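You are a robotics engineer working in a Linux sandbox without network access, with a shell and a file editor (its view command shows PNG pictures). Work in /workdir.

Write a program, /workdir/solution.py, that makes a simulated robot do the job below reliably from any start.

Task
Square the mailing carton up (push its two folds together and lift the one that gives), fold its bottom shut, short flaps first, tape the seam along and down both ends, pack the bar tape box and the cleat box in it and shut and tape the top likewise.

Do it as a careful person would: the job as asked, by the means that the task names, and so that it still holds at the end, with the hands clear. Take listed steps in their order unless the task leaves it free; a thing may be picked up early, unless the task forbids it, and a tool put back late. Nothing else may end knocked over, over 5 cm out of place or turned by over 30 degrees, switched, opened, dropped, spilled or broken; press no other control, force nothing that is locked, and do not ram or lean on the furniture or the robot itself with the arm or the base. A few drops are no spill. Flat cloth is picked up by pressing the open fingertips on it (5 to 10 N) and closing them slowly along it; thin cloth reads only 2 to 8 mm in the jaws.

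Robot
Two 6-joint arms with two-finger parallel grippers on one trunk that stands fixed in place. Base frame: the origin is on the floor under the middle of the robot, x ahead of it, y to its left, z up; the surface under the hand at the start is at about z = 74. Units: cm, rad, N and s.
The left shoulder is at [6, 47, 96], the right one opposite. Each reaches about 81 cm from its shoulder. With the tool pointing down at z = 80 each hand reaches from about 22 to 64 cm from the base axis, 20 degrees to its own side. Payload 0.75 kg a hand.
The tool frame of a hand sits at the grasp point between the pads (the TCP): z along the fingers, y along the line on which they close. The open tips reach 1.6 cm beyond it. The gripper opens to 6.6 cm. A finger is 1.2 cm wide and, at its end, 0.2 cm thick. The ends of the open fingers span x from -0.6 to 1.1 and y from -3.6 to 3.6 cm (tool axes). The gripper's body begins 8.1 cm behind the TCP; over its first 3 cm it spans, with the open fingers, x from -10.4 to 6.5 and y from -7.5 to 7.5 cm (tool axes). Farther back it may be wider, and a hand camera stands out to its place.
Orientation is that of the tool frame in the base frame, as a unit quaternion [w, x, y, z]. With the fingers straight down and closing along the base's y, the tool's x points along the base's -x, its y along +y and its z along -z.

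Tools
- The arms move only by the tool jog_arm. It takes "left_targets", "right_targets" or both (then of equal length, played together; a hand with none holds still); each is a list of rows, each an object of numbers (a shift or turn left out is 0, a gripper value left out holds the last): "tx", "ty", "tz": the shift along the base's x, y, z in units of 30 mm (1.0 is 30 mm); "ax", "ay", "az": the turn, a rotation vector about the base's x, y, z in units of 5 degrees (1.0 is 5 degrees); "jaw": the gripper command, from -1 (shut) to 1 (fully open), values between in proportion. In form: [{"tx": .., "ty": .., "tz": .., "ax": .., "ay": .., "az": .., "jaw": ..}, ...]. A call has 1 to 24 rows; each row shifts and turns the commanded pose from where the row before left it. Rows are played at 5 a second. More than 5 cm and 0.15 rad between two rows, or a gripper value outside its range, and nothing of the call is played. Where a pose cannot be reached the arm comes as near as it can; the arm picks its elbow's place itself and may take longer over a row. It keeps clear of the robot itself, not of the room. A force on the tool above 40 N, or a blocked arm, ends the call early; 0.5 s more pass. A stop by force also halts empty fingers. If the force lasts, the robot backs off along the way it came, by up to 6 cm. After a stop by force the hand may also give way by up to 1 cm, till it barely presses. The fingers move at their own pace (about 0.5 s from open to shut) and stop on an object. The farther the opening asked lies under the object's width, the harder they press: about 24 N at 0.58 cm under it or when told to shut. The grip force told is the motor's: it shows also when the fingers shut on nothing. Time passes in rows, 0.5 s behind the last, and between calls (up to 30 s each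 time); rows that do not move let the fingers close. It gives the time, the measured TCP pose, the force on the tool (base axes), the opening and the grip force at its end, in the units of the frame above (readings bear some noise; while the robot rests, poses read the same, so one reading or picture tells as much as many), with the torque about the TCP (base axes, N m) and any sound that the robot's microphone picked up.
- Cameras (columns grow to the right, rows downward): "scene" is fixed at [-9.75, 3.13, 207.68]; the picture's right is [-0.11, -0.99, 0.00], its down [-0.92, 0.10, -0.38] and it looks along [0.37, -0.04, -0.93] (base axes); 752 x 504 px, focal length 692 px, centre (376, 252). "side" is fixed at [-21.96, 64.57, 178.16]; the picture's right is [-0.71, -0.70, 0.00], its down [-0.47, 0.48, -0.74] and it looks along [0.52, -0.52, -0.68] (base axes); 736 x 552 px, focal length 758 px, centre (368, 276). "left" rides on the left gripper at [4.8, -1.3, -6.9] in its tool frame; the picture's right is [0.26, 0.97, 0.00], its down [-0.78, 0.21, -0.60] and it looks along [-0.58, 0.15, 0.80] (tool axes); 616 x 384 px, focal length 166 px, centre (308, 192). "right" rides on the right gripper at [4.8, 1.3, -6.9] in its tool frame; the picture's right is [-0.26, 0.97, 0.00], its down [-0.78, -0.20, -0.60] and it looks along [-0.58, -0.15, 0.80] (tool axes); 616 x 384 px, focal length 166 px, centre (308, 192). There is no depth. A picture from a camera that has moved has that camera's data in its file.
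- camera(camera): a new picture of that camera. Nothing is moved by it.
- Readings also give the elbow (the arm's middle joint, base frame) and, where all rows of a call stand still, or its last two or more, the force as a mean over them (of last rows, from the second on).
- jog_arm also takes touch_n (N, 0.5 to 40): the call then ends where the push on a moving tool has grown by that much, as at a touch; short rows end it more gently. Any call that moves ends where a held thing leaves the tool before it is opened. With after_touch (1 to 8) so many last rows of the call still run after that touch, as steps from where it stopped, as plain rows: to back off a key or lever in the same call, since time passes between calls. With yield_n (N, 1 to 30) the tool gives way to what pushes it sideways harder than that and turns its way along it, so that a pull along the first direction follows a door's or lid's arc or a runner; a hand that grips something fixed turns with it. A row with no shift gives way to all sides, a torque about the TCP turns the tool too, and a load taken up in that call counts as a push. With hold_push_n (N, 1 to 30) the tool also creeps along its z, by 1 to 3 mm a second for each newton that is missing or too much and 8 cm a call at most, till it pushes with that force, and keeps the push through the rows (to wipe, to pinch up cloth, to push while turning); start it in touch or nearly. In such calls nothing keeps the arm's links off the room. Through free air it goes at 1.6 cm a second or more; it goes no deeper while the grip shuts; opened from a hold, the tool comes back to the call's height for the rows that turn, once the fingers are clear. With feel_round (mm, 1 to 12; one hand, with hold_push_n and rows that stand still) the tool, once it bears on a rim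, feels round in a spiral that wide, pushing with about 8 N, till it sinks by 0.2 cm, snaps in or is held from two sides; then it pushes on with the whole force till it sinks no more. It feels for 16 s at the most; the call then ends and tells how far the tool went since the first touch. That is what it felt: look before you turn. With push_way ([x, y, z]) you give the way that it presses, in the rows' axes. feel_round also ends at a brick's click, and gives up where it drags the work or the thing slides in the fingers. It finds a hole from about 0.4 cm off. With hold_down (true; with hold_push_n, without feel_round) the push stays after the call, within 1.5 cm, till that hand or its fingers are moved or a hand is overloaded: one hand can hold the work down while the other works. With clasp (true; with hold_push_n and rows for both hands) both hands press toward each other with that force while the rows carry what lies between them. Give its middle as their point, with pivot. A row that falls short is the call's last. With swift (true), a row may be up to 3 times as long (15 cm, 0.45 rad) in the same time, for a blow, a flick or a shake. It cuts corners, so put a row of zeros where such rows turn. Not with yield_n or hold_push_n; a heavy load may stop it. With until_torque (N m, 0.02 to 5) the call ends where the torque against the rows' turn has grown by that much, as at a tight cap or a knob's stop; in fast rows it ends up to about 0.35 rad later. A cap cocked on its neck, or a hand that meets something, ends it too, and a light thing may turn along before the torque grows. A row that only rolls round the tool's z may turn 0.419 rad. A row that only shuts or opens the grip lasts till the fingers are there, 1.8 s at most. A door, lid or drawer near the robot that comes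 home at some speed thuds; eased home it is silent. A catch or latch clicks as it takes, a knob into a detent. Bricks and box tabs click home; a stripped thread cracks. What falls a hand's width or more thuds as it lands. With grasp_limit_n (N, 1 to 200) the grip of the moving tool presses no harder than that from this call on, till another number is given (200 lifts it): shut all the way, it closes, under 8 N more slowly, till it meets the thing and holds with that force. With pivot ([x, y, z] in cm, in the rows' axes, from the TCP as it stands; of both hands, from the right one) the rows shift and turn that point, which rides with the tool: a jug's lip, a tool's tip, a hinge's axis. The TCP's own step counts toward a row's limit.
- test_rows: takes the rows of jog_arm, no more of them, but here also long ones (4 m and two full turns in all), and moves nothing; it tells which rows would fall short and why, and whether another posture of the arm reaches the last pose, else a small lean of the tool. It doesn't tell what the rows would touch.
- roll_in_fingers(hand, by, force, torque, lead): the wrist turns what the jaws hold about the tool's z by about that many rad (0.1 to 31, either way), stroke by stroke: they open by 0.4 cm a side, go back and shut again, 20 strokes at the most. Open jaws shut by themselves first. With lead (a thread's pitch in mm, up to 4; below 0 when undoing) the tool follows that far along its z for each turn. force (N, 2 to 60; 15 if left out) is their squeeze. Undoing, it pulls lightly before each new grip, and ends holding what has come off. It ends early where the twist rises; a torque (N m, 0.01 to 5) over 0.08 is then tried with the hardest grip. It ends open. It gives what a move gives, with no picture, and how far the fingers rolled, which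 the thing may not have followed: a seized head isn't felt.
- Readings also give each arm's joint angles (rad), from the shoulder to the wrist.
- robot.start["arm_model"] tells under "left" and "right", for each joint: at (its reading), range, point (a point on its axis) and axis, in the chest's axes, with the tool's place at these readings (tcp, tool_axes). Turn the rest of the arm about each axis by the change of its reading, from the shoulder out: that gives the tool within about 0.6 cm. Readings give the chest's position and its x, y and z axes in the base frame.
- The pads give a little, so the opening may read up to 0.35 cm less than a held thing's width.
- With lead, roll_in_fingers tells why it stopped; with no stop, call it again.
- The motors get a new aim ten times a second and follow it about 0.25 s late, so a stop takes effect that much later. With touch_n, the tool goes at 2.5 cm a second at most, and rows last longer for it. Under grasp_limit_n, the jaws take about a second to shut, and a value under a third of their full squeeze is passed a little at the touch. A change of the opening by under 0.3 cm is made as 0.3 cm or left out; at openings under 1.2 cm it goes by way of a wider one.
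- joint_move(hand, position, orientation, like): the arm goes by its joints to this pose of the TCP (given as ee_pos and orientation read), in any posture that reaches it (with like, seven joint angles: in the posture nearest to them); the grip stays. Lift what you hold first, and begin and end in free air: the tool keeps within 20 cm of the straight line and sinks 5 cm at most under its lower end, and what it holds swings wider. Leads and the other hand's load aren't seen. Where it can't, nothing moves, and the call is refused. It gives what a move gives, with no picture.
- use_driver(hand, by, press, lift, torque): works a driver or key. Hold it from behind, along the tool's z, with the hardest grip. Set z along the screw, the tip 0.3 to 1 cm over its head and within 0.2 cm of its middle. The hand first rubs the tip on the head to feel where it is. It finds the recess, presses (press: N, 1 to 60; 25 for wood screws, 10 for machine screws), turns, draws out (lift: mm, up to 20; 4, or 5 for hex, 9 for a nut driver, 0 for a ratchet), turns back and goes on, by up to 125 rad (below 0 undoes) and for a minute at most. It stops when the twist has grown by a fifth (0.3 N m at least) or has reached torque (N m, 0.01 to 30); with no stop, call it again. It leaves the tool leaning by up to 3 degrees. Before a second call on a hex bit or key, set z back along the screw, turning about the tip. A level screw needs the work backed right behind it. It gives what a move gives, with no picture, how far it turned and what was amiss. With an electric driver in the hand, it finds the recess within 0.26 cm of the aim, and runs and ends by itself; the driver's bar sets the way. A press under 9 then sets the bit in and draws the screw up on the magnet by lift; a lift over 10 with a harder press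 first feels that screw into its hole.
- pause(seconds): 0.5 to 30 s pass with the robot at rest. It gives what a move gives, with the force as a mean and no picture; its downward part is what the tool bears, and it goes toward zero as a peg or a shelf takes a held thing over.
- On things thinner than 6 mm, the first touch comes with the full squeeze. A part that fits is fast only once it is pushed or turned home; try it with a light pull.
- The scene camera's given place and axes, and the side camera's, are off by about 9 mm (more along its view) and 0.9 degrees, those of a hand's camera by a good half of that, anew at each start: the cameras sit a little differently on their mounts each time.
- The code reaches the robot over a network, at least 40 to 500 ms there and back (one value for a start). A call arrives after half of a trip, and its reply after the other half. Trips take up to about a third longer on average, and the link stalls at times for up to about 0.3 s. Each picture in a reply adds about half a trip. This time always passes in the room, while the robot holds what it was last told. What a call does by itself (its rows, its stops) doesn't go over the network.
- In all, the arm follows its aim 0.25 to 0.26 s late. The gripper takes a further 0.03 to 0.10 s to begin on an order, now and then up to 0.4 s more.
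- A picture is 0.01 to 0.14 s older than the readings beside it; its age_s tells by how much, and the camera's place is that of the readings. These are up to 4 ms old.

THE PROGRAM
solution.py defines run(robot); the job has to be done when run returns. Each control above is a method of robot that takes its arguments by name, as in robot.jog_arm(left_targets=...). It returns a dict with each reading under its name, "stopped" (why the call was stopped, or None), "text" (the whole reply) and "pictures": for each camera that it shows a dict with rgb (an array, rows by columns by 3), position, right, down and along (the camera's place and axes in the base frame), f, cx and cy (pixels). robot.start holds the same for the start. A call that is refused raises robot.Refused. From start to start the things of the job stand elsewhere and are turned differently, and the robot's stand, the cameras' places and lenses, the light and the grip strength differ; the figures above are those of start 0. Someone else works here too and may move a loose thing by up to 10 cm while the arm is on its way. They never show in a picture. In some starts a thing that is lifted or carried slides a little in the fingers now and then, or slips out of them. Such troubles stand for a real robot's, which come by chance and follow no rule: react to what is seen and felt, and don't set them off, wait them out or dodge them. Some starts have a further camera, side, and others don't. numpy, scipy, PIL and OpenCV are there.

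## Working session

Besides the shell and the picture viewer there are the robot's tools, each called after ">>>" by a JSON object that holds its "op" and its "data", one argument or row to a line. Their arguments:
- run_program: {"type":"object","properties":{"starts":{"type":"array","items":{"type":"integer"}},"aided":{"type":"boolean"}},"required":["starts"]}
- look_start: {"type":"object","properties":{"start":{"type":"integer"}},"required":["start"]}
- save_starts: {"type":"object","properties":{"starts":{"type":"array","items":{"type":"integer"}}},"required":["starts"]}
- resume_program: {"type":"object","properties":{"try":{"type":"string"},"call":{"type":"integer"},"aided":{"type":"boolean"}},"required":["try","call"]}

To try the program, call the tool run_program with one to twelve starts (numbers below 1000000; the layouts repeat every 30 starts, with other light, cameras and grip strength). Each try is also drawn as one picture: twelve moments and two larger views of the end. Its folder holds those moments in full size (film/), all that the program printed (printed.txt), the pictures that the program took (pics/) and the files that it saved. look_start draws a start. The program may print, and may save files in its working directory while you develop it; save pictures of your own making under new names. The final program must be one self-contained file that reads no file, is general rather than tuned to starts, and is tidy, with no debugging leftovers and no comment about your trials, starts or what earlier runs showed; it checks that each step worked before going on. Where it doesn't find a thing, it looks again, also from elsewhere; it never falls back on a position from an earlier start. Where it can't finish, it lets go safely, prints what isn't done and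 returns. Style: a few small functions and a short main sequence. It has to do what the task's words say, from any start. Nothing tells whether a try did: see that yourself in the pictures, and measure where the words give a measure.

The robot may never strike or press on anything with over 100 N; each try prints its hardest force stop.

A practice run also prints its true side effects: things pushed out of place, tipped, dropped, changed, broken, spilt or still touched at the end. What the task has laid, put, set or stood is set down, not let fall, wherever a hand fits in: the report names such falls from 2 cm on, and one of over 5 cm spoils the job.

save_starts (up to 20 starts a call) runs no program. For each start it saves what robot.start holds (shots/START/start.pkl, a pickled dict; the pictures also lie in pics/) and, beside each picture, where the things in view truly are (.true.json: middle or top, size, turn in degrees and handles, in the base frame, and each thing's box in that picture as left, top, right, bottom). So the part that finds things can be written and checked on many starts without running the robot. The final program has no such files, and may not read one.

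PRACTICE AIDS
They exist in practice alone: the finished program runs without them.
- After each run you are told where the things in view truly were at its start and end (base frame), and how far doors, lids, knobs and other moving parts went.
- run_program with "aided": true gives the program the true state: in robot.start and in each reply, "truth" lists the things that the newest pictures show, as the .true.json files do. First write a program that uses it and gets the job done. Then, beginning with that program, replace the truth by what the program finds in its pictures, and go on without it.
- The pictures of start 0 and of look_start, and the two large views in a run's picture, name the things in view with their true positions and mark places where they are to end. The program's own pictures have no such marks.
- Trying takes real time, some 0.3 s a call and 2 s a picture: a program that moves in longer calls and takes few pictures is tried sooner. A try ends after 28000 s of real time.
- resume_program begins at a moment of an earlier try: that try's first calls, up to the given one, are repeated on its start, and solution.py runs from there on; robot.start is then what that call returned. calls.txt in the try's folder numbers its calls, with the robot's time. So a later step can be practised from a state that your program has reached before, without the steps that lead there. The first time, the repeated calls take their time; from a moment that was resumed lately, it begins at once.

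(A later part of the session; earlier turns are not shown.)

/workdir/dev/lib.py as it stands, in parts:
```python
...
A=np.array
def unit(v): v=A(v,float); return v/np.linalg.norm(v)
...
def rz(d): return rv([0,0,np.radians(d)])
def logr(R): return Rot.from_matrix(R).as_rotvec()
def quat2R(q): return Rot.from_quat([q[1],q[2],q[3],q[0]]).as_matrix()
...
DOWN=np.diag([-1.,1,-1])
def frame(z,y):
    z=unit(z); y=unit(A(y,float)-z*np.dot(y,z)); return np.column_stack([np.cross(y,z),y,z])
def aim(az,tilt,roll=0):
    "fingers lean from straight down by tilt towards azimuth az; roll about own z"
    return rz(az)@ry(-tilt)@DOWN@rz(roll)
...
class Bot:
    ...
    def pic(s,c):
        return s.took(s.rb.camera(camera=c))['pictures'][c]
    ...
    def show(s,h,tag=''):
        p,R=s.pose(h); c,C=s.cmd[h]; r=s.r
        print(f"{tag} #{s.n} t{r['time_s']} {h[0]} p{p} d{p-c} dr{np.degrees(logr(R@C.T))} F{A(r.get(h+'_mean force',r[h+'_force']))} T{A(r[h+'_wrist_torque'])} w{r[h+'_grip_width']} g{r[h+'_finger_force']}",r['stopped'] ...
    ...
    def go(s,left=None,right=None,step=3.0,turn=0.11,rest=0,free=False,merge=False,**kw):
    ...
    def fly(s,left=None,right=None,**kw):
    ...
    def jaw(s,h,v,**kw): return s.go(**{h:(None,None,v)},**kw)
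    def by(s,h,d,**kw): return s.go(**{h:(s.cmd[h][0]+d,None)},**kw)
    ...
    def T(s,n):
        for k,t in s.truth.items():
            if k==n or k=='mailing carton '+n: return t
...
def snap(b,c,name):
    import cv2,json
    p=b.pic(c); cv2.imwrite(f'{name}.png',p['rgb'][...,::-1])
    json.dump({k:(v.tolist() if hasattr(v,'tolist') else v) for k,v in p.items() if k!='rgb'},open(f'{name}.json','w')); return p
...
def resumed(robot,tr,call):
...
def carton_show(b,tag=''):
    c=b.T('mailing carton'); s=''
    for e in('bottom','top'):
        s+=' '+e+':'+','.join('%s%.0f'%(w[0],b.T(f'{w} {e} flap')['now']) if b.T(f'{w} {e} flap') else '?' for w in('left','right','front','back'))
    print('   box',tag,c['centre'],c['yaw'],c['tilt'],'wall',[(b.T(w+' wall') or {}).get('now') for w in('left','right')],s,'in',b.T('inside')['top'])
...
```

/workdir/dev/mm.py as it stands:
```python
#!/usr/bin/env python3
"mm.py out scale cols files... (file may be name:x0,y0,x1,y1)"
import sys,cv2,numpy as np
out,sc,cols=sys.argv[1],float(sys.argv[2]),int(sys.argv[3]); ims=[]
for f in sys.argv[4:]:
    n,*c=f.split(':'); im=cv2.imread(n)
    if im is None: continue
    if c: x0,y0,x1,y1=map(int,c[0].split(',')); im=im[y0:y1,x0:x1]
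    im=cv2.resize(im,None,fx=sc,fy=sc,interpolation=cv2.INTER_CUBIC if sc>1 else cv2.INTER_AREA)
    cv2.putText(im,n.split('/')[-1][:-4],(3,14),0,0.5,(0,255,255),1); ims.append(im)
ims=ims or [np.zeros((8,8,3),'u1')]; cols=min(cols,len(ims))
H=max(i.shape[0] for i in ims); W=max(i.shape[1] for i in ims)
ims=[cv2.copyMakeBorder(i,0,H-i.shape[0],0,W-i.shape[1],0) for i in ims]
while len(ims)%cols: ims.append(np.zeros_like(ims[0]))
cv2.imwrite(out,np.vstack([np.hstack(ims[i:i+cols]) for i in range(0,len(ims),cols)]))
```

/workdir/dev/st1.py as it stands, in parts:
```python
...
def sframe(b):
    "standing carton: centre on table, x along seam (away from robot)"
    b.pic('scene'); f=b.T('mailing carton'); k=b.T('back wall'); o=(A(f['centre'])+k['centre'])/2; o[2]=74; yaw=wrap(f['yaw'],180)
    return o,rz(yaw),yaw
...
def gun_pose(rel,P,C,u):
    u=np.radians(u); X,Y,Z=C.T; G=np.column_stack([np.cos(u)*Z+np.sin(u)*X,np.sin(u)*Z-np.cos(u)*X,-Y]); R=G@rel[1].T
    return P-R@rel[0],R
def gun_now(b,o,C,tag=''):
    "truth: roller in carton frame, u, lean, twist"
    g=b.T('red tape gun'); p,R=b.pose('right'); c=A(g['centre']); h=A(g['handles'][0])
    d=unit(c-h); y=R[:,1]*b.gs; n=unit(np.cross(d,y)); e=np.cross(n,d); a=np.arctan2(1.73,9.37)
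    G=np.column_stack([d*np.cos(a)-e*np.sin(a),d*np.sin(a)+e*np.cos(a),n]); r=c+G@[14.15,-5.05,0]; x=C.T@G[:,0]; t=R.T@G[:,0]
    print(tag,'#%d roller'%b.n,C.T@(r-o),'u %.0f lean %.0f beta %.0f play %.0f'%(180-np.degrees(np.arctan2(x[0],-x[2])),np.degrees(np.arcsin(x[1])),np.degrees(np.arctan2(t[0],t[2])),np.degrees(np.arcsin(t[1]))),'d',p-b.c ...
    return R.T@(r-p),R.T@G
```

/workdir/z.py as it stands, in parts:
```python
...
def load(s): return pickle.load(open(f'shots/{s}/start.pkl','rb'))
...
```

View /workdir/m.png

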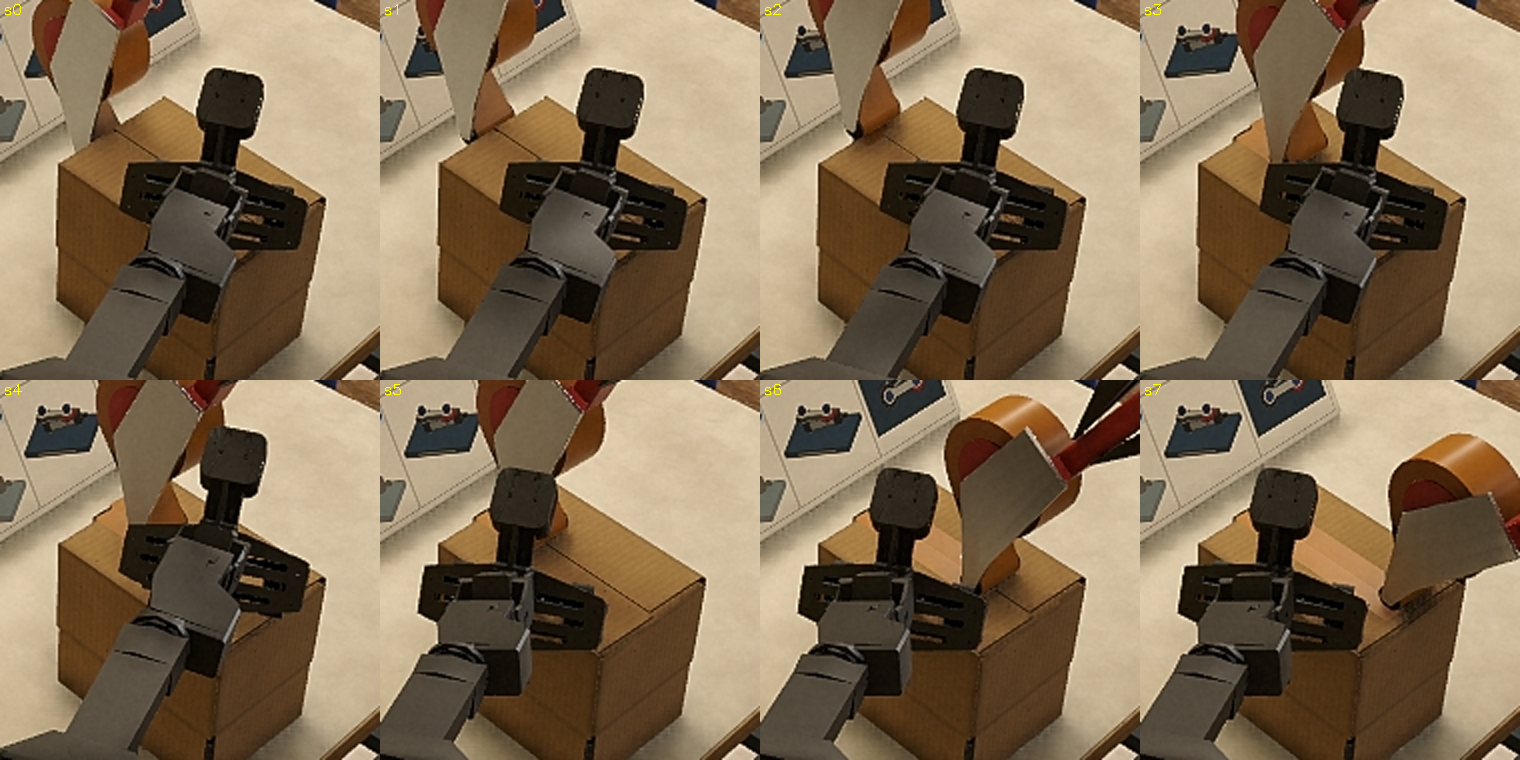

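```bash
cd /workdir
cat > solution.py <<'E'
import sys; sys.path.insert(0,'/workdir/dev')
from st1 import *
@main
def run(robot,B):
    b=resumed(robot,'046',268); B.append(b); b.gs=-1
    o,C,yaw=sframe(b); rel=gun_now(b,o,C)
    P0=b.cmd['right'][0]+b.cmd['right'][1]@rel[0]; Y=(C.T@(P0-o))[1]+1; print(C.T@(P0-o))
    def to(*L,step=1,**kw): b.go(right=[gun_pose(rel,o+C@[X,Y,z],C,u) for X,z,u in L],step=step,turn=0.05,rest=2,**kw)
    def see(n): snap(b,'side','s%d'%n); r=gun_now(b,o,C,n); carton_show(b); return r
    to((-11,17,132)); see(0)
    to((-12,16.5,130)); see(1)
    to((-11,15.5,130),(-9.5,15,130)); see(2)
    to((-9.5,12,130)); see(3); print('call',b.n)
    to((-9.5,12,142)); see(4)
    to((-9.5,12,154)); see(5)
    to((-9.5,12,165)); see(6)
    to((-15,12,165)); see(7)
E
python3 dev/dry.py 0 -v| grep '^r'
```

```text
r [ 14.02 -17.78 109.69] [ 1.84 -0.57  2.29 -1.04  1.1   0.38]
r [ 12.35 -17.44 108.17] [ 1.93 -0.51  2.32 -1.1   1.17  0.48]
r [ 15.12 -17.87 107.17] [ 1.8  -0.55  2.38 -1.12  1.04  0.46]
r [ 15.08 -17.72 103.65] [ 1.8  -0.49  2.46 -1.19  0.99  0.59]
r [ 18.99 -17.94 107.48] [ 1.46 -0.6   2.32 -0.76  0.76  0.11]
r [ 23.54 -18.12 108.77] [ 1.07 -0.54  2.17 -0.13  0.73 -0.52]
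r [ 27.93 -18.45 109.68] [ 0.79 -0.4   2.01  0.29  0.89 -0.91]
r [ 21.98 -18.27 109.81] [ 1.01 -0.53  2.1   0.12  0.87 -0.64]
```

>>> {"op": "resume_program", "data": {
  "try": "046_start0",
  "call": 268,
  "aided": true
}}

```text
start 0: the program ran to its end; ended at 587 s after 17 calls; force stops 0; side effects: mail carton back bottom is still touched; mail gun is still touched; picture: runs/047_start0/film.png
truly, at the start (base frame, cm): mailing carton middle [41.3, -16.9, 74.2], turned -82.0 degrees; bar tape box middle [52.0, 17.0, 76.5], turned -90.0 degrees; mailing carton inside top [36.9, -17.6, 81.3], turned -82.0 degrees; cleat box middle [36.8, 11.1, 75.5], turned -38.0 degrees; mailing carton back wall middle [43.4, -30.7, 75.1], turned to 178.0 degrees (shut 90.0, open 0.0); mailing carton back top flap middle [52.0, -29.5, 75.1], turned to 0.0 degrees (shut 90.0, open 0.0); mailing carton back bottom flap middle [34.9, -32.0, 75.1], turned to 0.0 degrees (shut 90.0, open 0.0); red tape gun middle [47.2, -49.8, 76.9], turned 15.0 degrees; mailing carton front top flap middle [49.9, -15.6, 74.2], turned to 0.0 degrees (shut 90.0, open 0.0); mailing carton left wall middle [40.9, -13.9, 74.8], turned to 2.0 degrees (shut 90.0, open 0.0); mailing carton left top flap middle [49.1, -12.7, 74.8], turned to 0.0 degrees (shut 90.0, open 0.0); mailing carton front bottom flap middle [32.8, -18.2, 74.2], turned to 0.0 degrees (shut 90.0, open 0.0); mailing carton left bottom flap middle [32.8, -15.1, 74.8], turned to 0.0 degrees (shut 90.0, open 0.0); derailleur leaflet middle [78.9, -38.0, 87.3], turned -90.0 degrees
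truly, at the end (base frame, cm): mailing carton middle [40.1, -27.3, 86.1], turned -4.0 degrees; bar tape box middle [47.1, 36.2, 76.5], turned 1.0 degrees; mailing carton inside top [40.6, -20.2, 90.6], turned -4.0 degrees; cleat box middle [33.3, 36.2, 75.5], turned -1.0 degrees; mailing carton back bottom flap middle [40.3, -16.5, 91.2], turned to 90.3 degrees (shut 90.0, open 0.0); mailing carton back wall middle [40.5, -13.0, 86.1], turned to 87.5 degrees (shut 90.0, open 0.0); mailing carton left bottom flap middle [33.7, -19.5, 90.8], turned to 90.2 degrees (shut 90.0, open 0.0); red tape gun middle [25.4, -19.2, 102.0], turned 8.0 degrees; mailing carton front bottom flap middle [40.4, -23.8, 91.2], turned to 90.3 degrees (shut 90.0, open 0.0); mailing carton right bottom flap middle [46.9, -20.8, 90.8], turned to 90.1 degrees (shut 90.0, open 0.0); mailing carton left wall middle [30.1, -19.4, 86.1], turned to 92.5 degrees (shut 90.0, open 0.0); mailing carton back top flap middle [40.5, -13.0, 77.5], turned to 0.5 degrees (shut 90.0, open 0.0); mailing carton right wall middle [50.5, -20.9, 86.1], turned to 92.5 degrees (shut 90.0, open 0.0); mailing carton left top flap middle [30.2, -19.4, 77.9], turned to 0.0 degrees (shut 90.0, open 0.0); carton leaflet middle [68.0, 18.4, 87.3], turned -89.0 degrees
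truly, parts that move: mailing carton back wall turns from 90 (shut) to 0 (open) degrees: 178 at the start, 87.5 to 178 on the way, 87.5 at the end; mailing carton back top flap turns from 90 (shut) to 0 (open) degrees: 0 at the start, -0.5 to 0.5 on the way, 0.5 at the end; mailing carton back bottom flap turns from 90 (shut) to 0 (open) degrees: 0 at the start, 0 to 90.3 on the way, 90.3 at the end; mailing carton front top flap turns from 90 (shut) to 0 (open) degrees: 0 at the start, 0 to 0 on the way, 0 at the end; mailing carton left wall turns from 90 (shut) to 0 (open) degrees: 2 at the start, 2 to 92.5 on the way, 92.5 at the end; mailing carton left top flap turns from 90 (shut) to 0 (open) degrees: 0 at the start, 0 to 0 on the way, 0 at the end; mailing carton front bottom flap turns from 90 (shut) to 0 (open) degrees: 0 at the start, 0 to 90.4 on the way, 90.3 at the end; mailing carton left bottom flap turns from 90 (shut) to 0 (open) degrees: 0 at the start, 0 to 90.2 on the way, 90.2 at the end
```

```bash
cd /workdir; d=$(dev/last); cat $d/log.txt; python3 dev/mm.py m.png 2.5 4 $d/s{0,1,2,3,4,5,6,7}.png:420,190,570,350
```

```text
 #269 roller [-7.94 -1.21 18.52] u 130 lean -2 beta 37 play -1 d [-0.37  0.09  1.22] F [1.56 0.52 3.42] w 2.2 
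[-8.48 -1.59 16.6 ]
0 #271 roller [-11.68  -0.8   17.6 ] u 133 lean 0 beta 37 play 2 d [-0.46 -0.24  0.92] F [-0.1   5.62 -1.23] w 2.17 
   box  [40.1, -27.4, 86.1] -4.0 90 wall [92.5, 92.5]  bottom:l90,r90,f90,b90 top:l0,r-0,f2,b-0 in [40.6, -20.3, 90.6]
1 #273 roller [-12.54  -1.23  16.94] u 132 lean -1 beta 38 play 2 d [-0.36 -0.17  0.77] F [0.7  0.81 0.06] w 2.17 
   box  [40.1, -27.4, 86.1] -4.0 90 wall [92.5, 92.5]  bottom:l90,r90,f90,b90 top:l0,r-0,f2,b-0 in [40.6, -20.3, 90.6]
2 #275 roller [-11.58  -0.77  14.52] u 136 lean 0 beta 38 play 6 d [-0.63 -0.11  0.93] F [-4.59  6.3  -2.04] w 2.26 
   box  [40.1, -27.4, 86.1] -4.0 90 wall [92.5, 92.5]  bottom:l90,r90,f90,b90 top:l0,r-0,f2,b-0 in [40.6, -20.3, 90.6]
3 #277 roller [-11.47  -1.08  11.42] u 136 lean -1 beta 38 play 6 d [-0.61 -0.15  0.75] F [-3.5  -0.14  0.7 ] w 2.26 
   box  [40.1, -27.4, 86.1] -4.0 90 wall [92.5, 92.5]  bottom:l90,r90,f90,b90 top:l0,r-0,f2,b-0 in [40.6, -20.3, 90.6]
call 277
4 #279 roller [-12.3   -0.48  11.68] u 149 lean 1 beta 37 play 7 d [-0.65 -0.15  0.65] F [-3.31  1.02 -7.69] w 2.26 
   box  [40.1, -27.4, 86.1] -4.0 90 wall [92.5, 92.5]  bottom:l90,r90,f90,b90 top:l0,r-0,f2,b0 in [40.6, -20.2, 90.6]
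5 #281 roller [-13.21   0.07  12.38] u 161 lean 1 beta 37 play 7 d [-0.95  0.12  0.6 ] F [-6.57 -3.81 -5.85] w 2.29 
   box  [40.1, -27.4, 86.1] -4.0 90 wall [92.5, 92.5]  bottom:l90,r90,f90,b90 top:l0,r-0,f2,b0 in [40.6, -20.2, 90.6]
6 #283 roller [-13.87   0.31  13.5 ] u 174 lean 0 beta 38 play 8 d [-1.02  0.26  0.83] F [-8.66 -2.72 -3.87] w 2.29 
   box  [40.1, -27.3, 86.1] -4.0 90 wall [92.5, 92.5]  bottom:l90,r90,f90,b90 top:l0,r-0,f2,b0 in [40.6, -20.2, 90.6]
7 #285 roller [-18.     0.37  13.3 ] u 172 lean 2 beta 35 play 7 d [-0.35 -0.11  0.76] F [ 5.28  5.01 -0.39] w 2.29 
   box  [40.1, -27.3, 86.1] -4.0 90 wall [92.5, 92.5]  bottom:l90,r90,f90,b90 top:l0,r-0,f2,b0 in [40.6, -20.2, 90.6]
```

View /workdir/m.png

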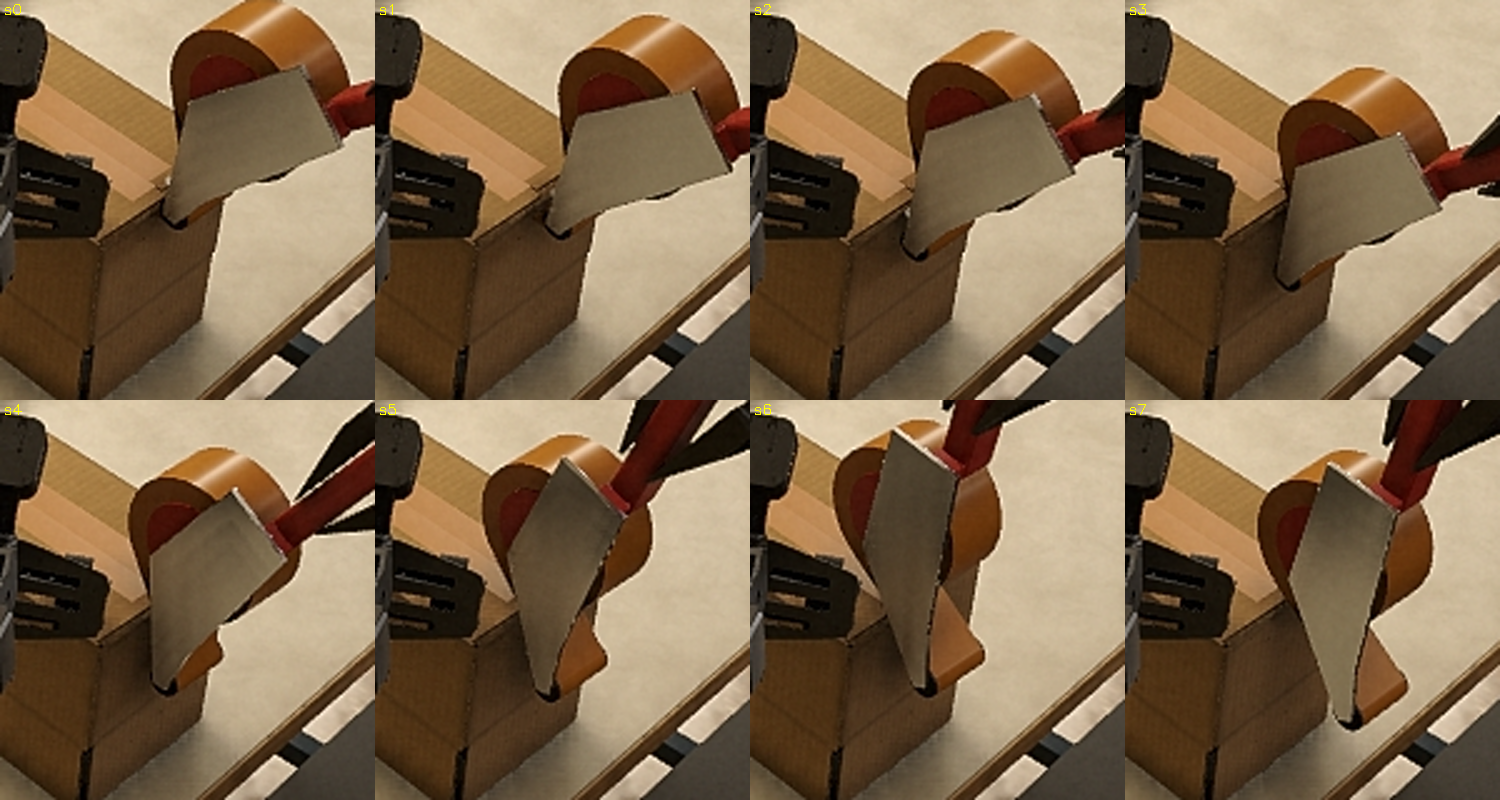

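```bash
cd /workdir; cat >> dev/st1.py <<'E'
def lookat(h,eye,target,up=(0,0,1)):
    "tool pose that puts the hand camera at eye, looking at target"
    s=1 if h=='right' else -1; cp=A([4.8,1.3*s,-6.9]); ca=unit([-0.58,-0.15*s,0.8]); a=unit(A(target,float)-eye)
    R=frame(a,np.cross(up,a))@frame(ca,[0,1,0]).T
    return A(eye,float)-R@cp,R
def gun_back(b,c,yaw):
    G=rz(yaw); h=A(c)+G@[-7.3,-1.73,0]; h[2]=76.3; R=G@rz(180)@DOWN
    b.fly(right=(h+G@[7,0,26],R),step=2,turn=0.08)
    b.go(right=[(h+G@[22*(1-np.cos(a)),0,22*np.sin(a)+0.3],R) for a in np.radians([48,36,24,12,0])],step=1.5,rest=2); b.show('right')
    b.jaw('right',1,rest=2); b.by('right',[0,0,12]); b.pic('scene'); print(b.T('red tape gun'))
E
cat > solution.py <<'E'
import sys; sys.path.insert(0,'/workdir/dev')
from st1 import *
@main
def run(robot,B):
    b=resumed(robot,'047',285); B.append(b); b.gs=-1
    o,C,yaw=sframe(b)
    b.by('right',[0,-12,6]); snap(b,'side','s0'); snap(b,'scene','c0')
    b.by('left',[0,0,7]); b.fly(left=([36,14,104],aim(-55,40,0)))
    gun_back(b,[47.2,-49.8,76.9],15); print('call',b.n)
    snap(b,'side','s1'); snap(b,'scene','c1')
    b.fly(right=[([38,-45,104],DOWN),([27,-24,97],aim(10,10,0))]); snap(b,'right','r1')
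    b.fly(right=[([38,-28,104],aim(40,10,0)),([53,-26,100],aim(40,20,0))]); snap(b,'right','r2')
    b.fly(right=([38,-40,104],DOWN)); print('call',b.n)
E
python3 dev/dry.py 0 -v| grep -v '^ '
```

```text
r [ 22.1  -30.25 116.22] [ 0.43 -0.78  2.02  0.45  1.34 -1.14]
l [ 38.29 -11.91  97.73] [ 1.07  0.61  1.23  0.03  0.36 -0.06]
l [ 36.19  13.81 104.89] [ 0.79 -0.12  1.91  0.15  0.63 -0.23]
r [ 32.65 -39.4  110.38] [ 0.07 -0.51  1.97  0.3   1.33  0.33]
r [ 42.37 -48.22 105.18] [-0.08 -0.08  1.71  0.08  1.37  1.98]
r [ 46.82 -52.25 102.79] [-0.13  0.15  1.49  0.01  1.46  2.75]
r [ 39.98 -53.2   76.35] [-0.18  0.42  2.12  0.    0.62  2.69]
r [ 39.98 -53.2   76.35] [-0.18  0.42  2.12  0.    0.62  2.69]
r [ 39.98 -53.2   76.34] [-0.18  0.42  2.12  0.    0.62  2.69]
r [ 40.69 -53.35  89.29] [-0.18  0.12  2.01  0.    0.99  2.69]
{'name': 'red tape gun', 'centre': [25.4, -19.2, 102.0], 'size': [30.7, 12.5, 5.8], 'yaw': 8.0, 'tilt': 92, 'foot_top_z': [85.8, 118.1], 'handles': [[22.4, -19.3, 111.0]]}
call 297
r [ 38.3  -45.8  102.49] [ 0.04 -0.13  1.83  0.    1.41  0.43]
r [ 26.7  -23.79  96.71] [ 0.92 -0.18  2.1  -0.14  1.11  0.79]
r [ 53.43 -26.02 100.25] [ 0.37  0.33  1.36  0.13  1.11 -0.36]
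r [ 37.52 -40.17 104.36] [ 0.22 -0.12  1.76 -0.01  1.5   0.22]
call 301
dry done
```

>>> {"op": "resume_program", "data": {
  "try": "047_start0",
  "call": 285,
  "aided": true
}}

```text
start 0: the program ran to its end; ended at 639 s after 22 calls; force stops 0; side effects: none; picture: runs/048_start0/film.png
truly, at the start (base frame, cm): mailing carton middle [41.3, -16.9, 74.2], turned -82.0 degrees; bar tape box middle [52.0, 17.0, 76.5], turned -90.0 degrees; mailing carton inside top [36.9, -17.6, 81.3], turned -82.0 degrees; cleat box middle [36.8, 11.1, 75.5], turned -38.0 degrees; mailing carton back wall middle [43.4, -30.7, 75.1], turned to 178.0 degrees (shut 90.0, open 0.0); mailing carton back top flap middle [52.0, -29.5, 75.1], turned to 0.0 degrees (shut 90.0, open 0.0); mailing carton back bottom flap middle [34.9, -32.0, 75.1], turned to 0.0 degrees (shut 90.0, open 0.0); red tape gun middle [47.2, -49.8, 76.9], turned 15.0 degrees; mailing carton front top flap middle [49.9, -15.6, 74.2], turned to 0.0 degrees (shut 90.0, open 0.0); mailing carton left wall middle [40.9, -13.9, 74.8], turned to 2.0 degrees (shut 90.0, open 0.0); mailing carton left top flap middle [49.1, -12.7, 74.8], turned to 0.0 degrees (shut 90.0, open 0.0); mailing carton front bottom flap middle [32.8, -18.2, 74.2], turned to 0.0 degrees (shut 90.0, open 0.0); mailing carton left bottom flap middle [32.8, -15.1, 74.8], turned to 0.0 degrees (shut 90.0, open 0.0); derailleur leaflet middle [78.9, -38.0, 87.3], turned -90.0 degrees
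truly, at the end (base frame, cm): mailing carton middle [40.1, -27.3, 86.1], turned -4.0 degrees; bar tape box middle [47.1, 36.2, 76.5], turned 1.0 degrees; mailing carton inside top [40.6, -20.2, 90.6], turned -4.0 degrees; cleat box middle [33.3, 36.2, 75.5], turned -1.0 degrees; mailing carton front bottom flap middle [40.4, -23.7, 91.2], turned to 90.3 degrees (shut 90.0, open 0.0); mailing carton left bottom flap middle [33.7, -19.5, 90.8], turned to 90.1 degrees (shut 90.0, open 0.0); mailing carton right bottom flap middle [46.9, -20.7, 90.8], turned to 90.1 degrees (shut 90.0, open 0.0); mailing carton back bottom flap middle [40.3, -16.5, 91.2], turned to 90.3 degrees (shut 90.0, open 0.0); mailing carton left wall middle [30.2, -19.4, 86.1], turned to 92.5 degrees (shut 90.0, open 0.0); mailing carton right wall middle [50.5, -20.8, 86.1], turned to 92.5 degrees (shut 90.0, open 0.0); mailing carton front top flap middle [40.1, -27.3, 77.5], turned to 0.5 degrees (shut 90.0, open 0.0); red tape gun middle [47.6, -49.8, 76.9], turned 15.0 degrees; mailing carton back wall middle [40.5, -12.9, 86.1], turned to 87.5 degrees (shut 90.0, open 0.0); mailing carton left top flap middle [30.2, -19.4, 77.9], turned to 0.0 degrees (shut 90.0, open 0.0); mailing carton back top flap middle [40.5, -13.0, 77.5], turned to 0.5 degrees (shut 90.0, open 0.0); carton leaflet middle [68.0, 18.4, 87.3], turned -89.0 degrees
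truly, parts that move: mailing carton back wall turns from 90 (shut) to 0 (open) degrees: 178 at the start, 87.5 to 178 on the way, 87.5 at the end; mailing carton back top flap turns from 90 (shut) to 0 (open) degrees: 0 at the start, -0.4 to 0.5 on the way, 0.5 at the end; mailing carton back bottom flap turns from 90 (shut) to 0 (open) degrees: 0 at the start, 0 to 90.3 on the way, 90.3 at the end; mailing carton front top flap turns from 90 (shut) to 0 (open) degrees: 0 at the start, 0 to 0.5 on the way, 0.5 at the end; mailing carton left wall turns from 90 (shut) to 0 (open) degrees: 2 at the start, 2 to 92.5 on the way, 92.5 at the end; mailing carton left top flap turns from 90 (shut) to 0 (open) degrees: 0 at the start, 0 to 0 on the way, 0 at the end; mailing carton front bottom flap turns from 90 (shut) to 0 (open) degrees: 0 at the start, 0 to 90.3 on the way, 90.3 at the end; mailing carton left bottom flap turns from 90 (shut) to 0 (open) degrees: 0 at the start, 0 to 90.2 on the way, 90.1 at the end
```

```bash
cd /workdir; d=$(dev/last); cat $d/log.txt; python3 dev/mm.py m2.png 3.5 2 $d/s1.png:365,180,540,370 $d/c1.png:390,150,565,340;  python3 dev/mm.py m.png 1.2 2 $d/r1.png $d/r2.png
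```

```text
 #296 t615.8 r p[ 40.41 -53.12  77.3 ] d[-0.19  0.24  0.7 ] dr[ 0.15 -1.14  0.29] F[1.32 0.97 1.41] T[-0.14 -0.14  0.15] w2.17 g24.8  
{'name': 'red tape gun', 'centre': [47.6, -49.8, 76.9], 'size': [30.7, 12.5, 5.8], 'yaw': 15.0, 'tilt': 0, 'foot_top_z': [74.0, 79.8], 'handles': [[39.1, -53.9, 76.9]]}
call 299
call 307
```

View /workdir/m2.png

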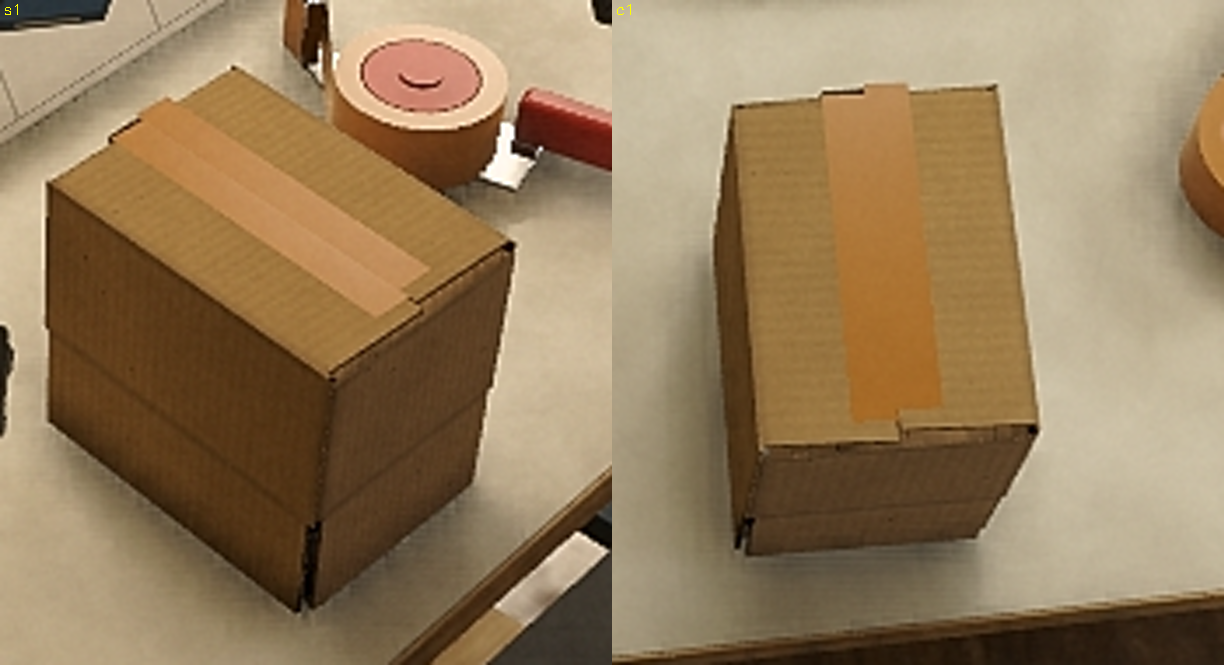

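View /workdir/m.png

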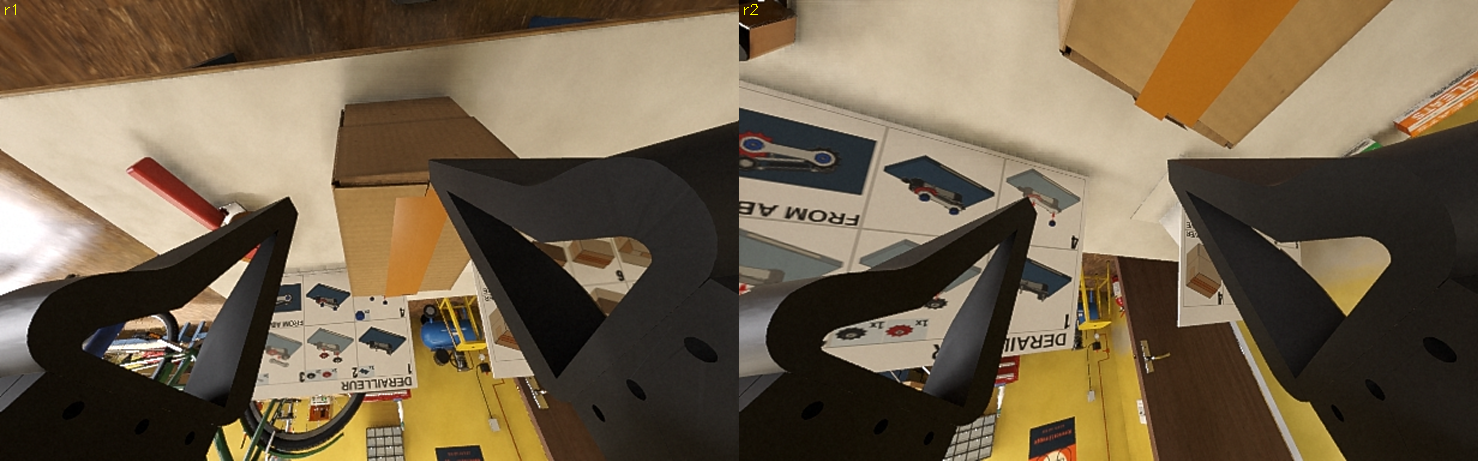

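```bash
cd /workdir
d=runs/047_start0; python3 dev/mm.py m.png 6 4 runs/046_start0/s7.png:460,245,520,315 $d/s{0,1,2,3,4,7}.png:460,245,520,315 runs/048_start0/s0.png:460,245,520,315
```

```text
(no output)
```

View /workdir/m.png

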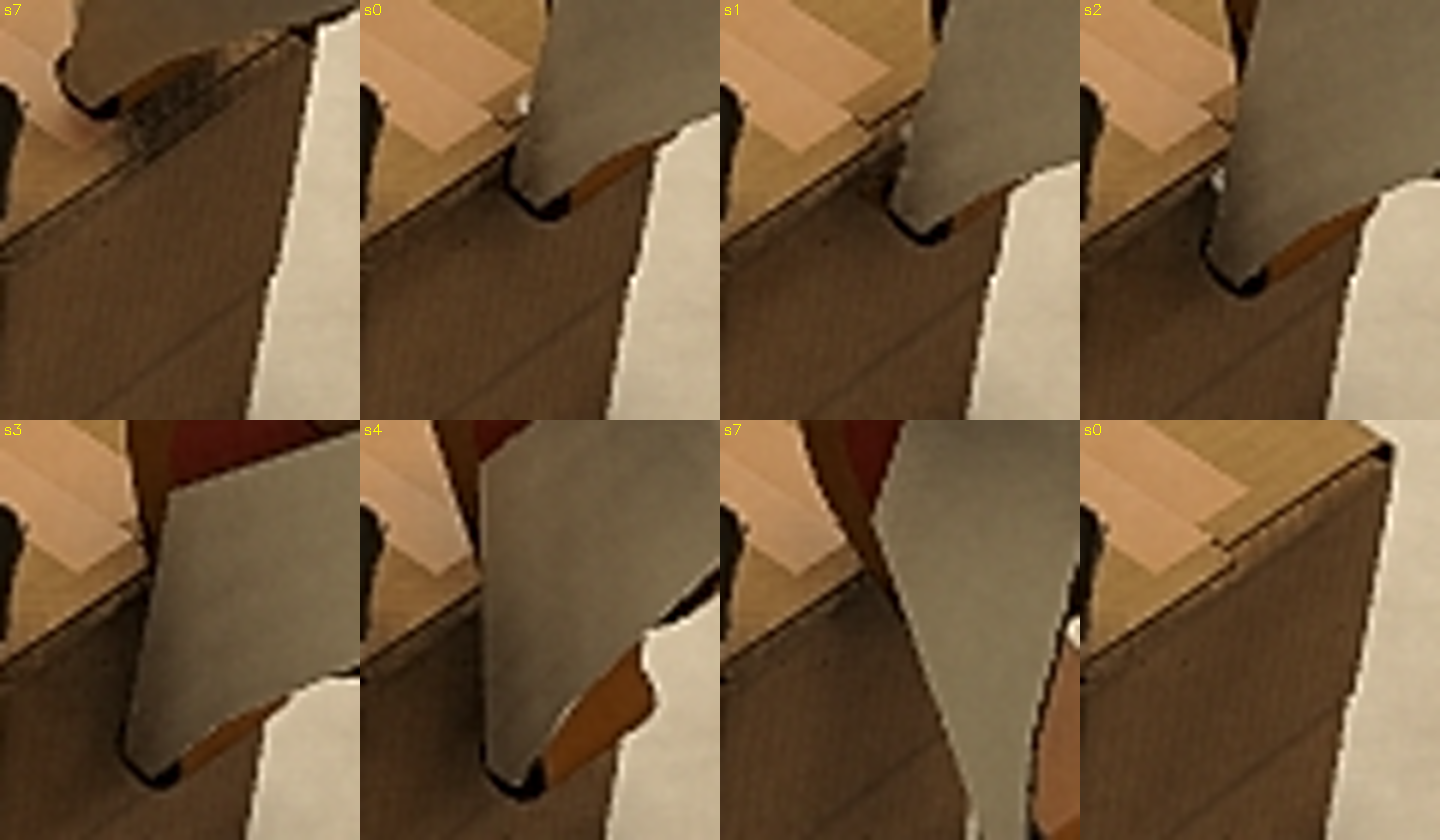

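```bash
cd /workdir; cat > /tmp/f.py <<'E'
import sys; sys.path.insert(0,'/workdir/dev')
from lib import *
for run,rng in(('044',(246,265)),('045',(265,287)),('046',(251,269)),('047',(269,286))):
    L=pickle.load(open(f'/workdir/runs/{run}_start0/log.pkl','rb'))
    for i in range(*rng):
        r=L[i-1]
        if 'taken' in r or 'time_s' not in r: continue
        h='right'; p=A(r[h+'_ee_pos']); R=quat2R(r[h+'_orientation']); lev=R@[13.3,3.4,17.3]
        print(run,i,'roller',p+lev-[40.5,-20.2,74],'lev',lev,'F',A(r.get(h+'_mean force',r[h+'_force'])),'T',A(r[h+'_wrist_torque']),'dr',np.degrees(logr(R@r['cmd'][h][1].T)))
E
python3 /tmp/f.py
```

```text
044 247 roller [14.29 -0.88 12.91] lev [  1.58  -1.34 -21.99] F [ 0.48  1.13 -0.15] T [-0.13  0.3   0.02] dr [ 0.37 -0.33  0.26]
044 250 roller [13.52 -0.8  11.97] lev [  1.21  -1.48 -22.  ] F [13.61  4.83  0.05] T [-0.1   0.19  0.  ] dr [-0.12  0.35  0.4 ]
044 253 roller [10.93 -1.28 12.55] lev [  1.96  -1.52 -21.94] F [15.34  4.48 -0.98] T [ 0.12 -0.44  0.09] dr [ 0.08 -1.28 -0.24]
044 256 roller [10.81 -1.4  15.23] lev [  2.98  -1.84 -21.8 ] F [ 5.24 -0.42 -9.33] T [ 0.17 -0.61  0.15] dr [-0.57 -0.94  0.04]
044 259 roller [ 7.17 -0.17 18.85] lev [  8.59  -1.77 -20.27] F [7.26 3.79 1.83] T [0.   0.18 0.13] dr [ 0.35 -1.09  0.82]
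044 262 roller [ 2.15  0.13 19.13] lev [ 10.4   -1.99 -19.38] F [5.93 4.92 1.1 ] T [0.05 0.17 0.04] dr [ 0.02 -1.35  0.78]
045 266 roller [ 8.29  0.25 21.24] lev [ 11.6   -1.51 -18.73] F [-6.41 -3.7  -8.38] T [-0.04  0.48 -0.02] dr [-0.27  0.2   0.43]
045 267 roller [ 9.74  0.03 17.67] lev [ 12.53  -1.27 -18.14] F [3.5  1.88 2.74] T [-0.14 -0.6   0.15] dr [-0.   -2.63  1.11]
045 269 roller [ 3.86  0.07 17.73] lev [ 12.55  -1.6  -18.1 ] F [ 9.88  4.47 -0.19] T [ 0.11 -0.58  0.14] dr [-0.71 -2.74  0.63]
045 271 roller [ 2.34  0.74 21.85] lev [ 11.81  -1.45 -18.6 ] F [-0.06  0.08 -9.37] T [ 0.21  0.24 -0.02] dr [-0.12 -0.45  0.47]
045 273 roller [ 8.01  0.18 15.88] lev [ 11.66  -1.45 -18.7 ] F [-6.51 -3.45 -6.28] T [-0.1   0.48 -0.05] dr [-0.25  0.04  0.66]
045 275 roller [ 8.44  0.48 22.5 ] lev [ 11.77  -1.34 -18.64] F [-0.44 -0.01 -9.35] T [0.17 0.23 0.03] dr [-0.17 -0.29  1.05]
045 277 roller [ 9.26  0.25 21.48] lev [  0.16  -0.68 -22.07] F [-12.51  -4.49 -12.35] T [-0.03 -0.05 -0.04] dr [ 0.03 -0.42  0.03]
045 278 roller [ 4.44 -0.06 16.26] lev [  0.77  -0.79 -22.06] F [14.08  3.9  -0.1 ] T [ 0.12 -0.62  0.16] dr [-0.25 -2.03  0.01]
045 280 roller [ 3.21  0.84 22.82] lev [  0.21  -0.59 -22.08] F [ -8.82  -5.11 -11.86] T [0.15 0.06 0.06] dr [ 0.25 -0.55  0.18]
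045 282 roller [ 8.35  0.44 23.12] lev [ 17.5   -1.73 -13.36] F [ 5.36  6.15 -1.37] T [0.16 0.44 0.09] dr [-0.27 -0.62  0.78]
045 283 roller [ 4.7   0.24 17.8 ] lev [ 17.72  -1.75 -13.07] F [ 6.49  6.71 -4.21] T [0.1  0.01 0.28] dr [-0.26 -1.58  0.69]
045 285 roller [ 4.18  0.61 22.75] lev [ 14.85  -1.66 -16.26] F [-4.67 -4.99 -8.9 ] T [0.21 0.3  0.03] dr [-0.41 -0.41  0.69]
046 251 roller [14.27 -0.9  12.8 ] lev [  1.55  -1.34 -21.99] F [-0.7  1.  -1.3] T [-0.05  0.27  0.  ] dr [ 0.38 -0.29  0.1 ]
046 252 roller [ 9.84 -1.24 12.85] lev [  2.17  -1.57 -21.92] F [16.42  4.22 -1.34] T [ 0.11 -0.65  0.2 ] dr [-0.32 -1.95  0.03]
046 254 roller [ 9.51 -1.21 16.48] lev [  2.7   -1.73 -21.85] F [ 5.81  0.09 -9.14] T [ 0.18 -0.7   0.19] dr [-0.63 -1.33  0.32]
046 256 roller [ 8.71 -0.56 18.34] lev [  4.37  -1.43 -21.6 ] F [10.73  3.12  4.06] T [ 0.   -0.4   0.05] dr [ 0.35 -2.74  0.14]
046 258 roller [ 2.79  0.29 18.6 ] lev [  5.47  -1.37 -21.35] F [6.6  3.24 5.01] T [ 0.01 -0.21  0.12] dr [ 0.66 -2.66  0.42]
046 260 roller [ 2.79  0.31 18.61] lev [  5.5   -1.35 -21.35] F [6.1 2.6 5.2] T [-0.01 -0.23  0.11] dr [ 0.73 -2.74  0.42]
046 262 roller [ 2.79  0.32 18.62] lev [  5.52  -1.34 -21.34] F [5.7 2.5 5. ] T [-0.03 -0.27  0.06] dr [ 0.7  -2.78  0.57]
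046 263 roller [ 2.76  0.32 18.6 ] lev [  5.52  -1.34 -21.34] F [6.2 2.6 3.4] T [-0.01 -0.23  0.07] dr [ 0.7  -2.78  0.57]
046 265 roller [-5.35  1.01 18.87] lev [  9.16  -1.5  -20.04] F [4.44 4.09 3.99] T [-0.02 -0.18  0.08] dr [ 0.71 -2.84  1.09]
046 267 roller [-9.2   1.11 18.96] lev [ 14.    -2.03 -16.96] F [1.56 0.52 3.42] T [ 0.03 -0.1   0.14] dr [-0.05 -2.77  1.06]
047 270 roller [-12.22   1.87  18.81] lev [ 13.99  -0.94 -17.06] F [-0.1   5.62 -1.23] T [0.04 0.48 0.03] dr [ 0.07 -1.5   0.74]
047 272 roller [-13.06   1.9   18.22] lev [ 14.66  -1.09 -16.48] F [0.7  0.81 0.06] T [0.01 0.52 0.09] dr [-0.41 -1.78  0.86]
047 274 roller [-11.05   2.08  16.68] lev [ 14.45  -0.8  -16.68] F [-4.59  6.3  -2.04] T [ 0.07  0.78 -0.16] dr [ 0.45 -1.06  1.02]
047 276 roller [-11.02   1.86  13.51] lev [ 14.46  -0.98 -16.67] F [-3.5  -0.14  0.7 ] T [-0.07  0.76 -0.16] dr [-0.23 -1.07  1.08]
047 278 roller [-10.78   1.85  13.63] lev [ 10.79  -0.71 -19.25] F [-3.31  1.02 -7.69] T [ 0.03  0.34 -0.09] dr [ 0.19 -1.43  0.75]
047 280 roller [-11.23   2.04  13.56] lev [  6.2   -0.48 -21.19] F [-6.57 -3.81 -5.85] T [ 0.13  0.37 -0.08] dr [ 0.21 -0.45  0.55]
047 282 roller [-11.2    2.48  13.9 ] lev [  1.95   0.12 -22.  ] F [-8.66 -2.72 -3.87] T [ 0.05  0.52 -0.18] dr [ 1.11 -0.19  0.66]
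047 284 roller [-15.5    1.98  13.89] lev [  2.47  -0.39 -21.94] F [ 5.28  5.01 -0.39] T [-0.07  0.24  0.07] dr [-0.22 -1.55  0.55]
```

```bash
cd /workdir
cat > solution.py <<'E'
import sys; sys.path.insert(0,'/workdir/dev')
from st1 import *
@main
def run(robot,B):
    b=resumed(robot,'046',266); B.append(b); b.gs=-1
    o,C,yaw=sframe(b); rel=gun_now(b,o,C)
    P0=b.cmd['right'][0]+b.cmd['right'][1]@rel[0]; Y=(C.T@(P0-o))[1]+1; print(C.T@(P0-o))
    def to(*L,step=1,**kw): b.go(right=[gun_pose(rel,o+C@[X,Y,z],C,u) for X,z,u in L],step=step,turn=0.05,rest=2,**kw)
    def see(n): snap(b,'side','s%d'%n); r=gun_now(b,o,C,n); print('   T',b.r['right_wrist_torque'],b.T('inside')['top']); return r
    to((-9.5,15.5,135)); see(0)
    to((-11.5,15.3,128)); see(1)
    to((-12.5,15.5,122)); see(2)
    to((-9,17.5,120),(-7,17.5,120)); see(3)
    to((-6.5,13,120)); see(4); print('call',b.n)
    to((-10,12,140)); see(5)
    to((-12,12,155)); see(6)
    to((-18,14,155)); b.by('right',[0,-10,0]); see(7); snap(b,'scene','c7')
E
python3 dev/dry.py 0 -v| grep -v '^ '
```

```text
[-5.16 -0.77 16.52]
r [ 16.71 -17.16 108.02] [ 1.66 -0.54  2.29 -0.96  0.96  0.29]
0 #268 roller [-4.32 -0.23 18.52] u 145 lean -0 beta 35 play 11 d [-0.78 -0.4   0.17] F [4.44 4.09 3.99] w 2.2 
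r [ 12.58 -16.91 106.12] [ 1.93 -0.45  2.35 -1.15  1.16  0.56]
1 #269 roller [-4.32 -0.22 18.52] u 145 lean -0 beta 36 play 19 d [-0.78 -0.44  0.25] F [4.44 4.09 3.99] w 2.2 
r [  9.95 -16.75 104.64] [ 2.07 -0.34  2.37 -1.23  1.28  0.71]
2 #270 roller [-4.32 -0.21 18.52] u 145 lean -0 beta 36 play 25 d [-0.77 -0.46  0.3 ] F [4.44 4.09 3.99] w 2.2 
r [ 15.2  -17.28 106.49] [ 1.87 -0.45  2.41 -1.3   1.14  0.58]
3 #271 roller [-4.32 -0.09 18.52] u 145 lean -0 beta 36 play 26 d [-0.51 -0.65  0.76] F [4.44 4.09 3.99] w 2.2 
r [ 15.66 -17.21 101.48] [ 1.84 -0.35  2.52 -1.39  1.08  0.78]
4 #272 roller [-4.32 -0.2  18.52] u 145 lean -0 beta 35 play 26 d [-0.54 -0.54  0.25] F [4.44 4.09 3.99] w 2.2 
call 272
r [ 18.04 -17.27 106.69] [ 1.54 -0.56  2.33 -0.87  0.82  0.24]
5 #273 roller [-4.32 -0.04 18.52] u 145 lean 0 beta 37 play 6 d [-0.59 -0.43  1.23] F [4.44 4.09 3.99] w 2.2 
r [ 21.56 -17.39 108.48] [ 1.18 -0.53  2.16 -0.22  0.78 -0.37]
6 #274 roller [-4.32 -0.13 18.52] u 145 lean -0 beta 36 play -9 d [-0.5  -0.31  0.62] F [4.44 4.09 3.99] w 2.2 
r [ 15.3  -17.11 111.12] [ 1.5  -0.58  2.12 -0.45  0.96 -0.01]
r [ 15.38 -27.33 110.45] [ 1.41 -0.94  2.29 -0.34  1.11 -0.19]
7 #276 roller [-4.32 -0.12 18.52] u 145 lean -0 beta 36 play -9 d [-0.7  -0.67  0.59] F [4.44 4.09 3.99] w 2.2 
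dry done
```

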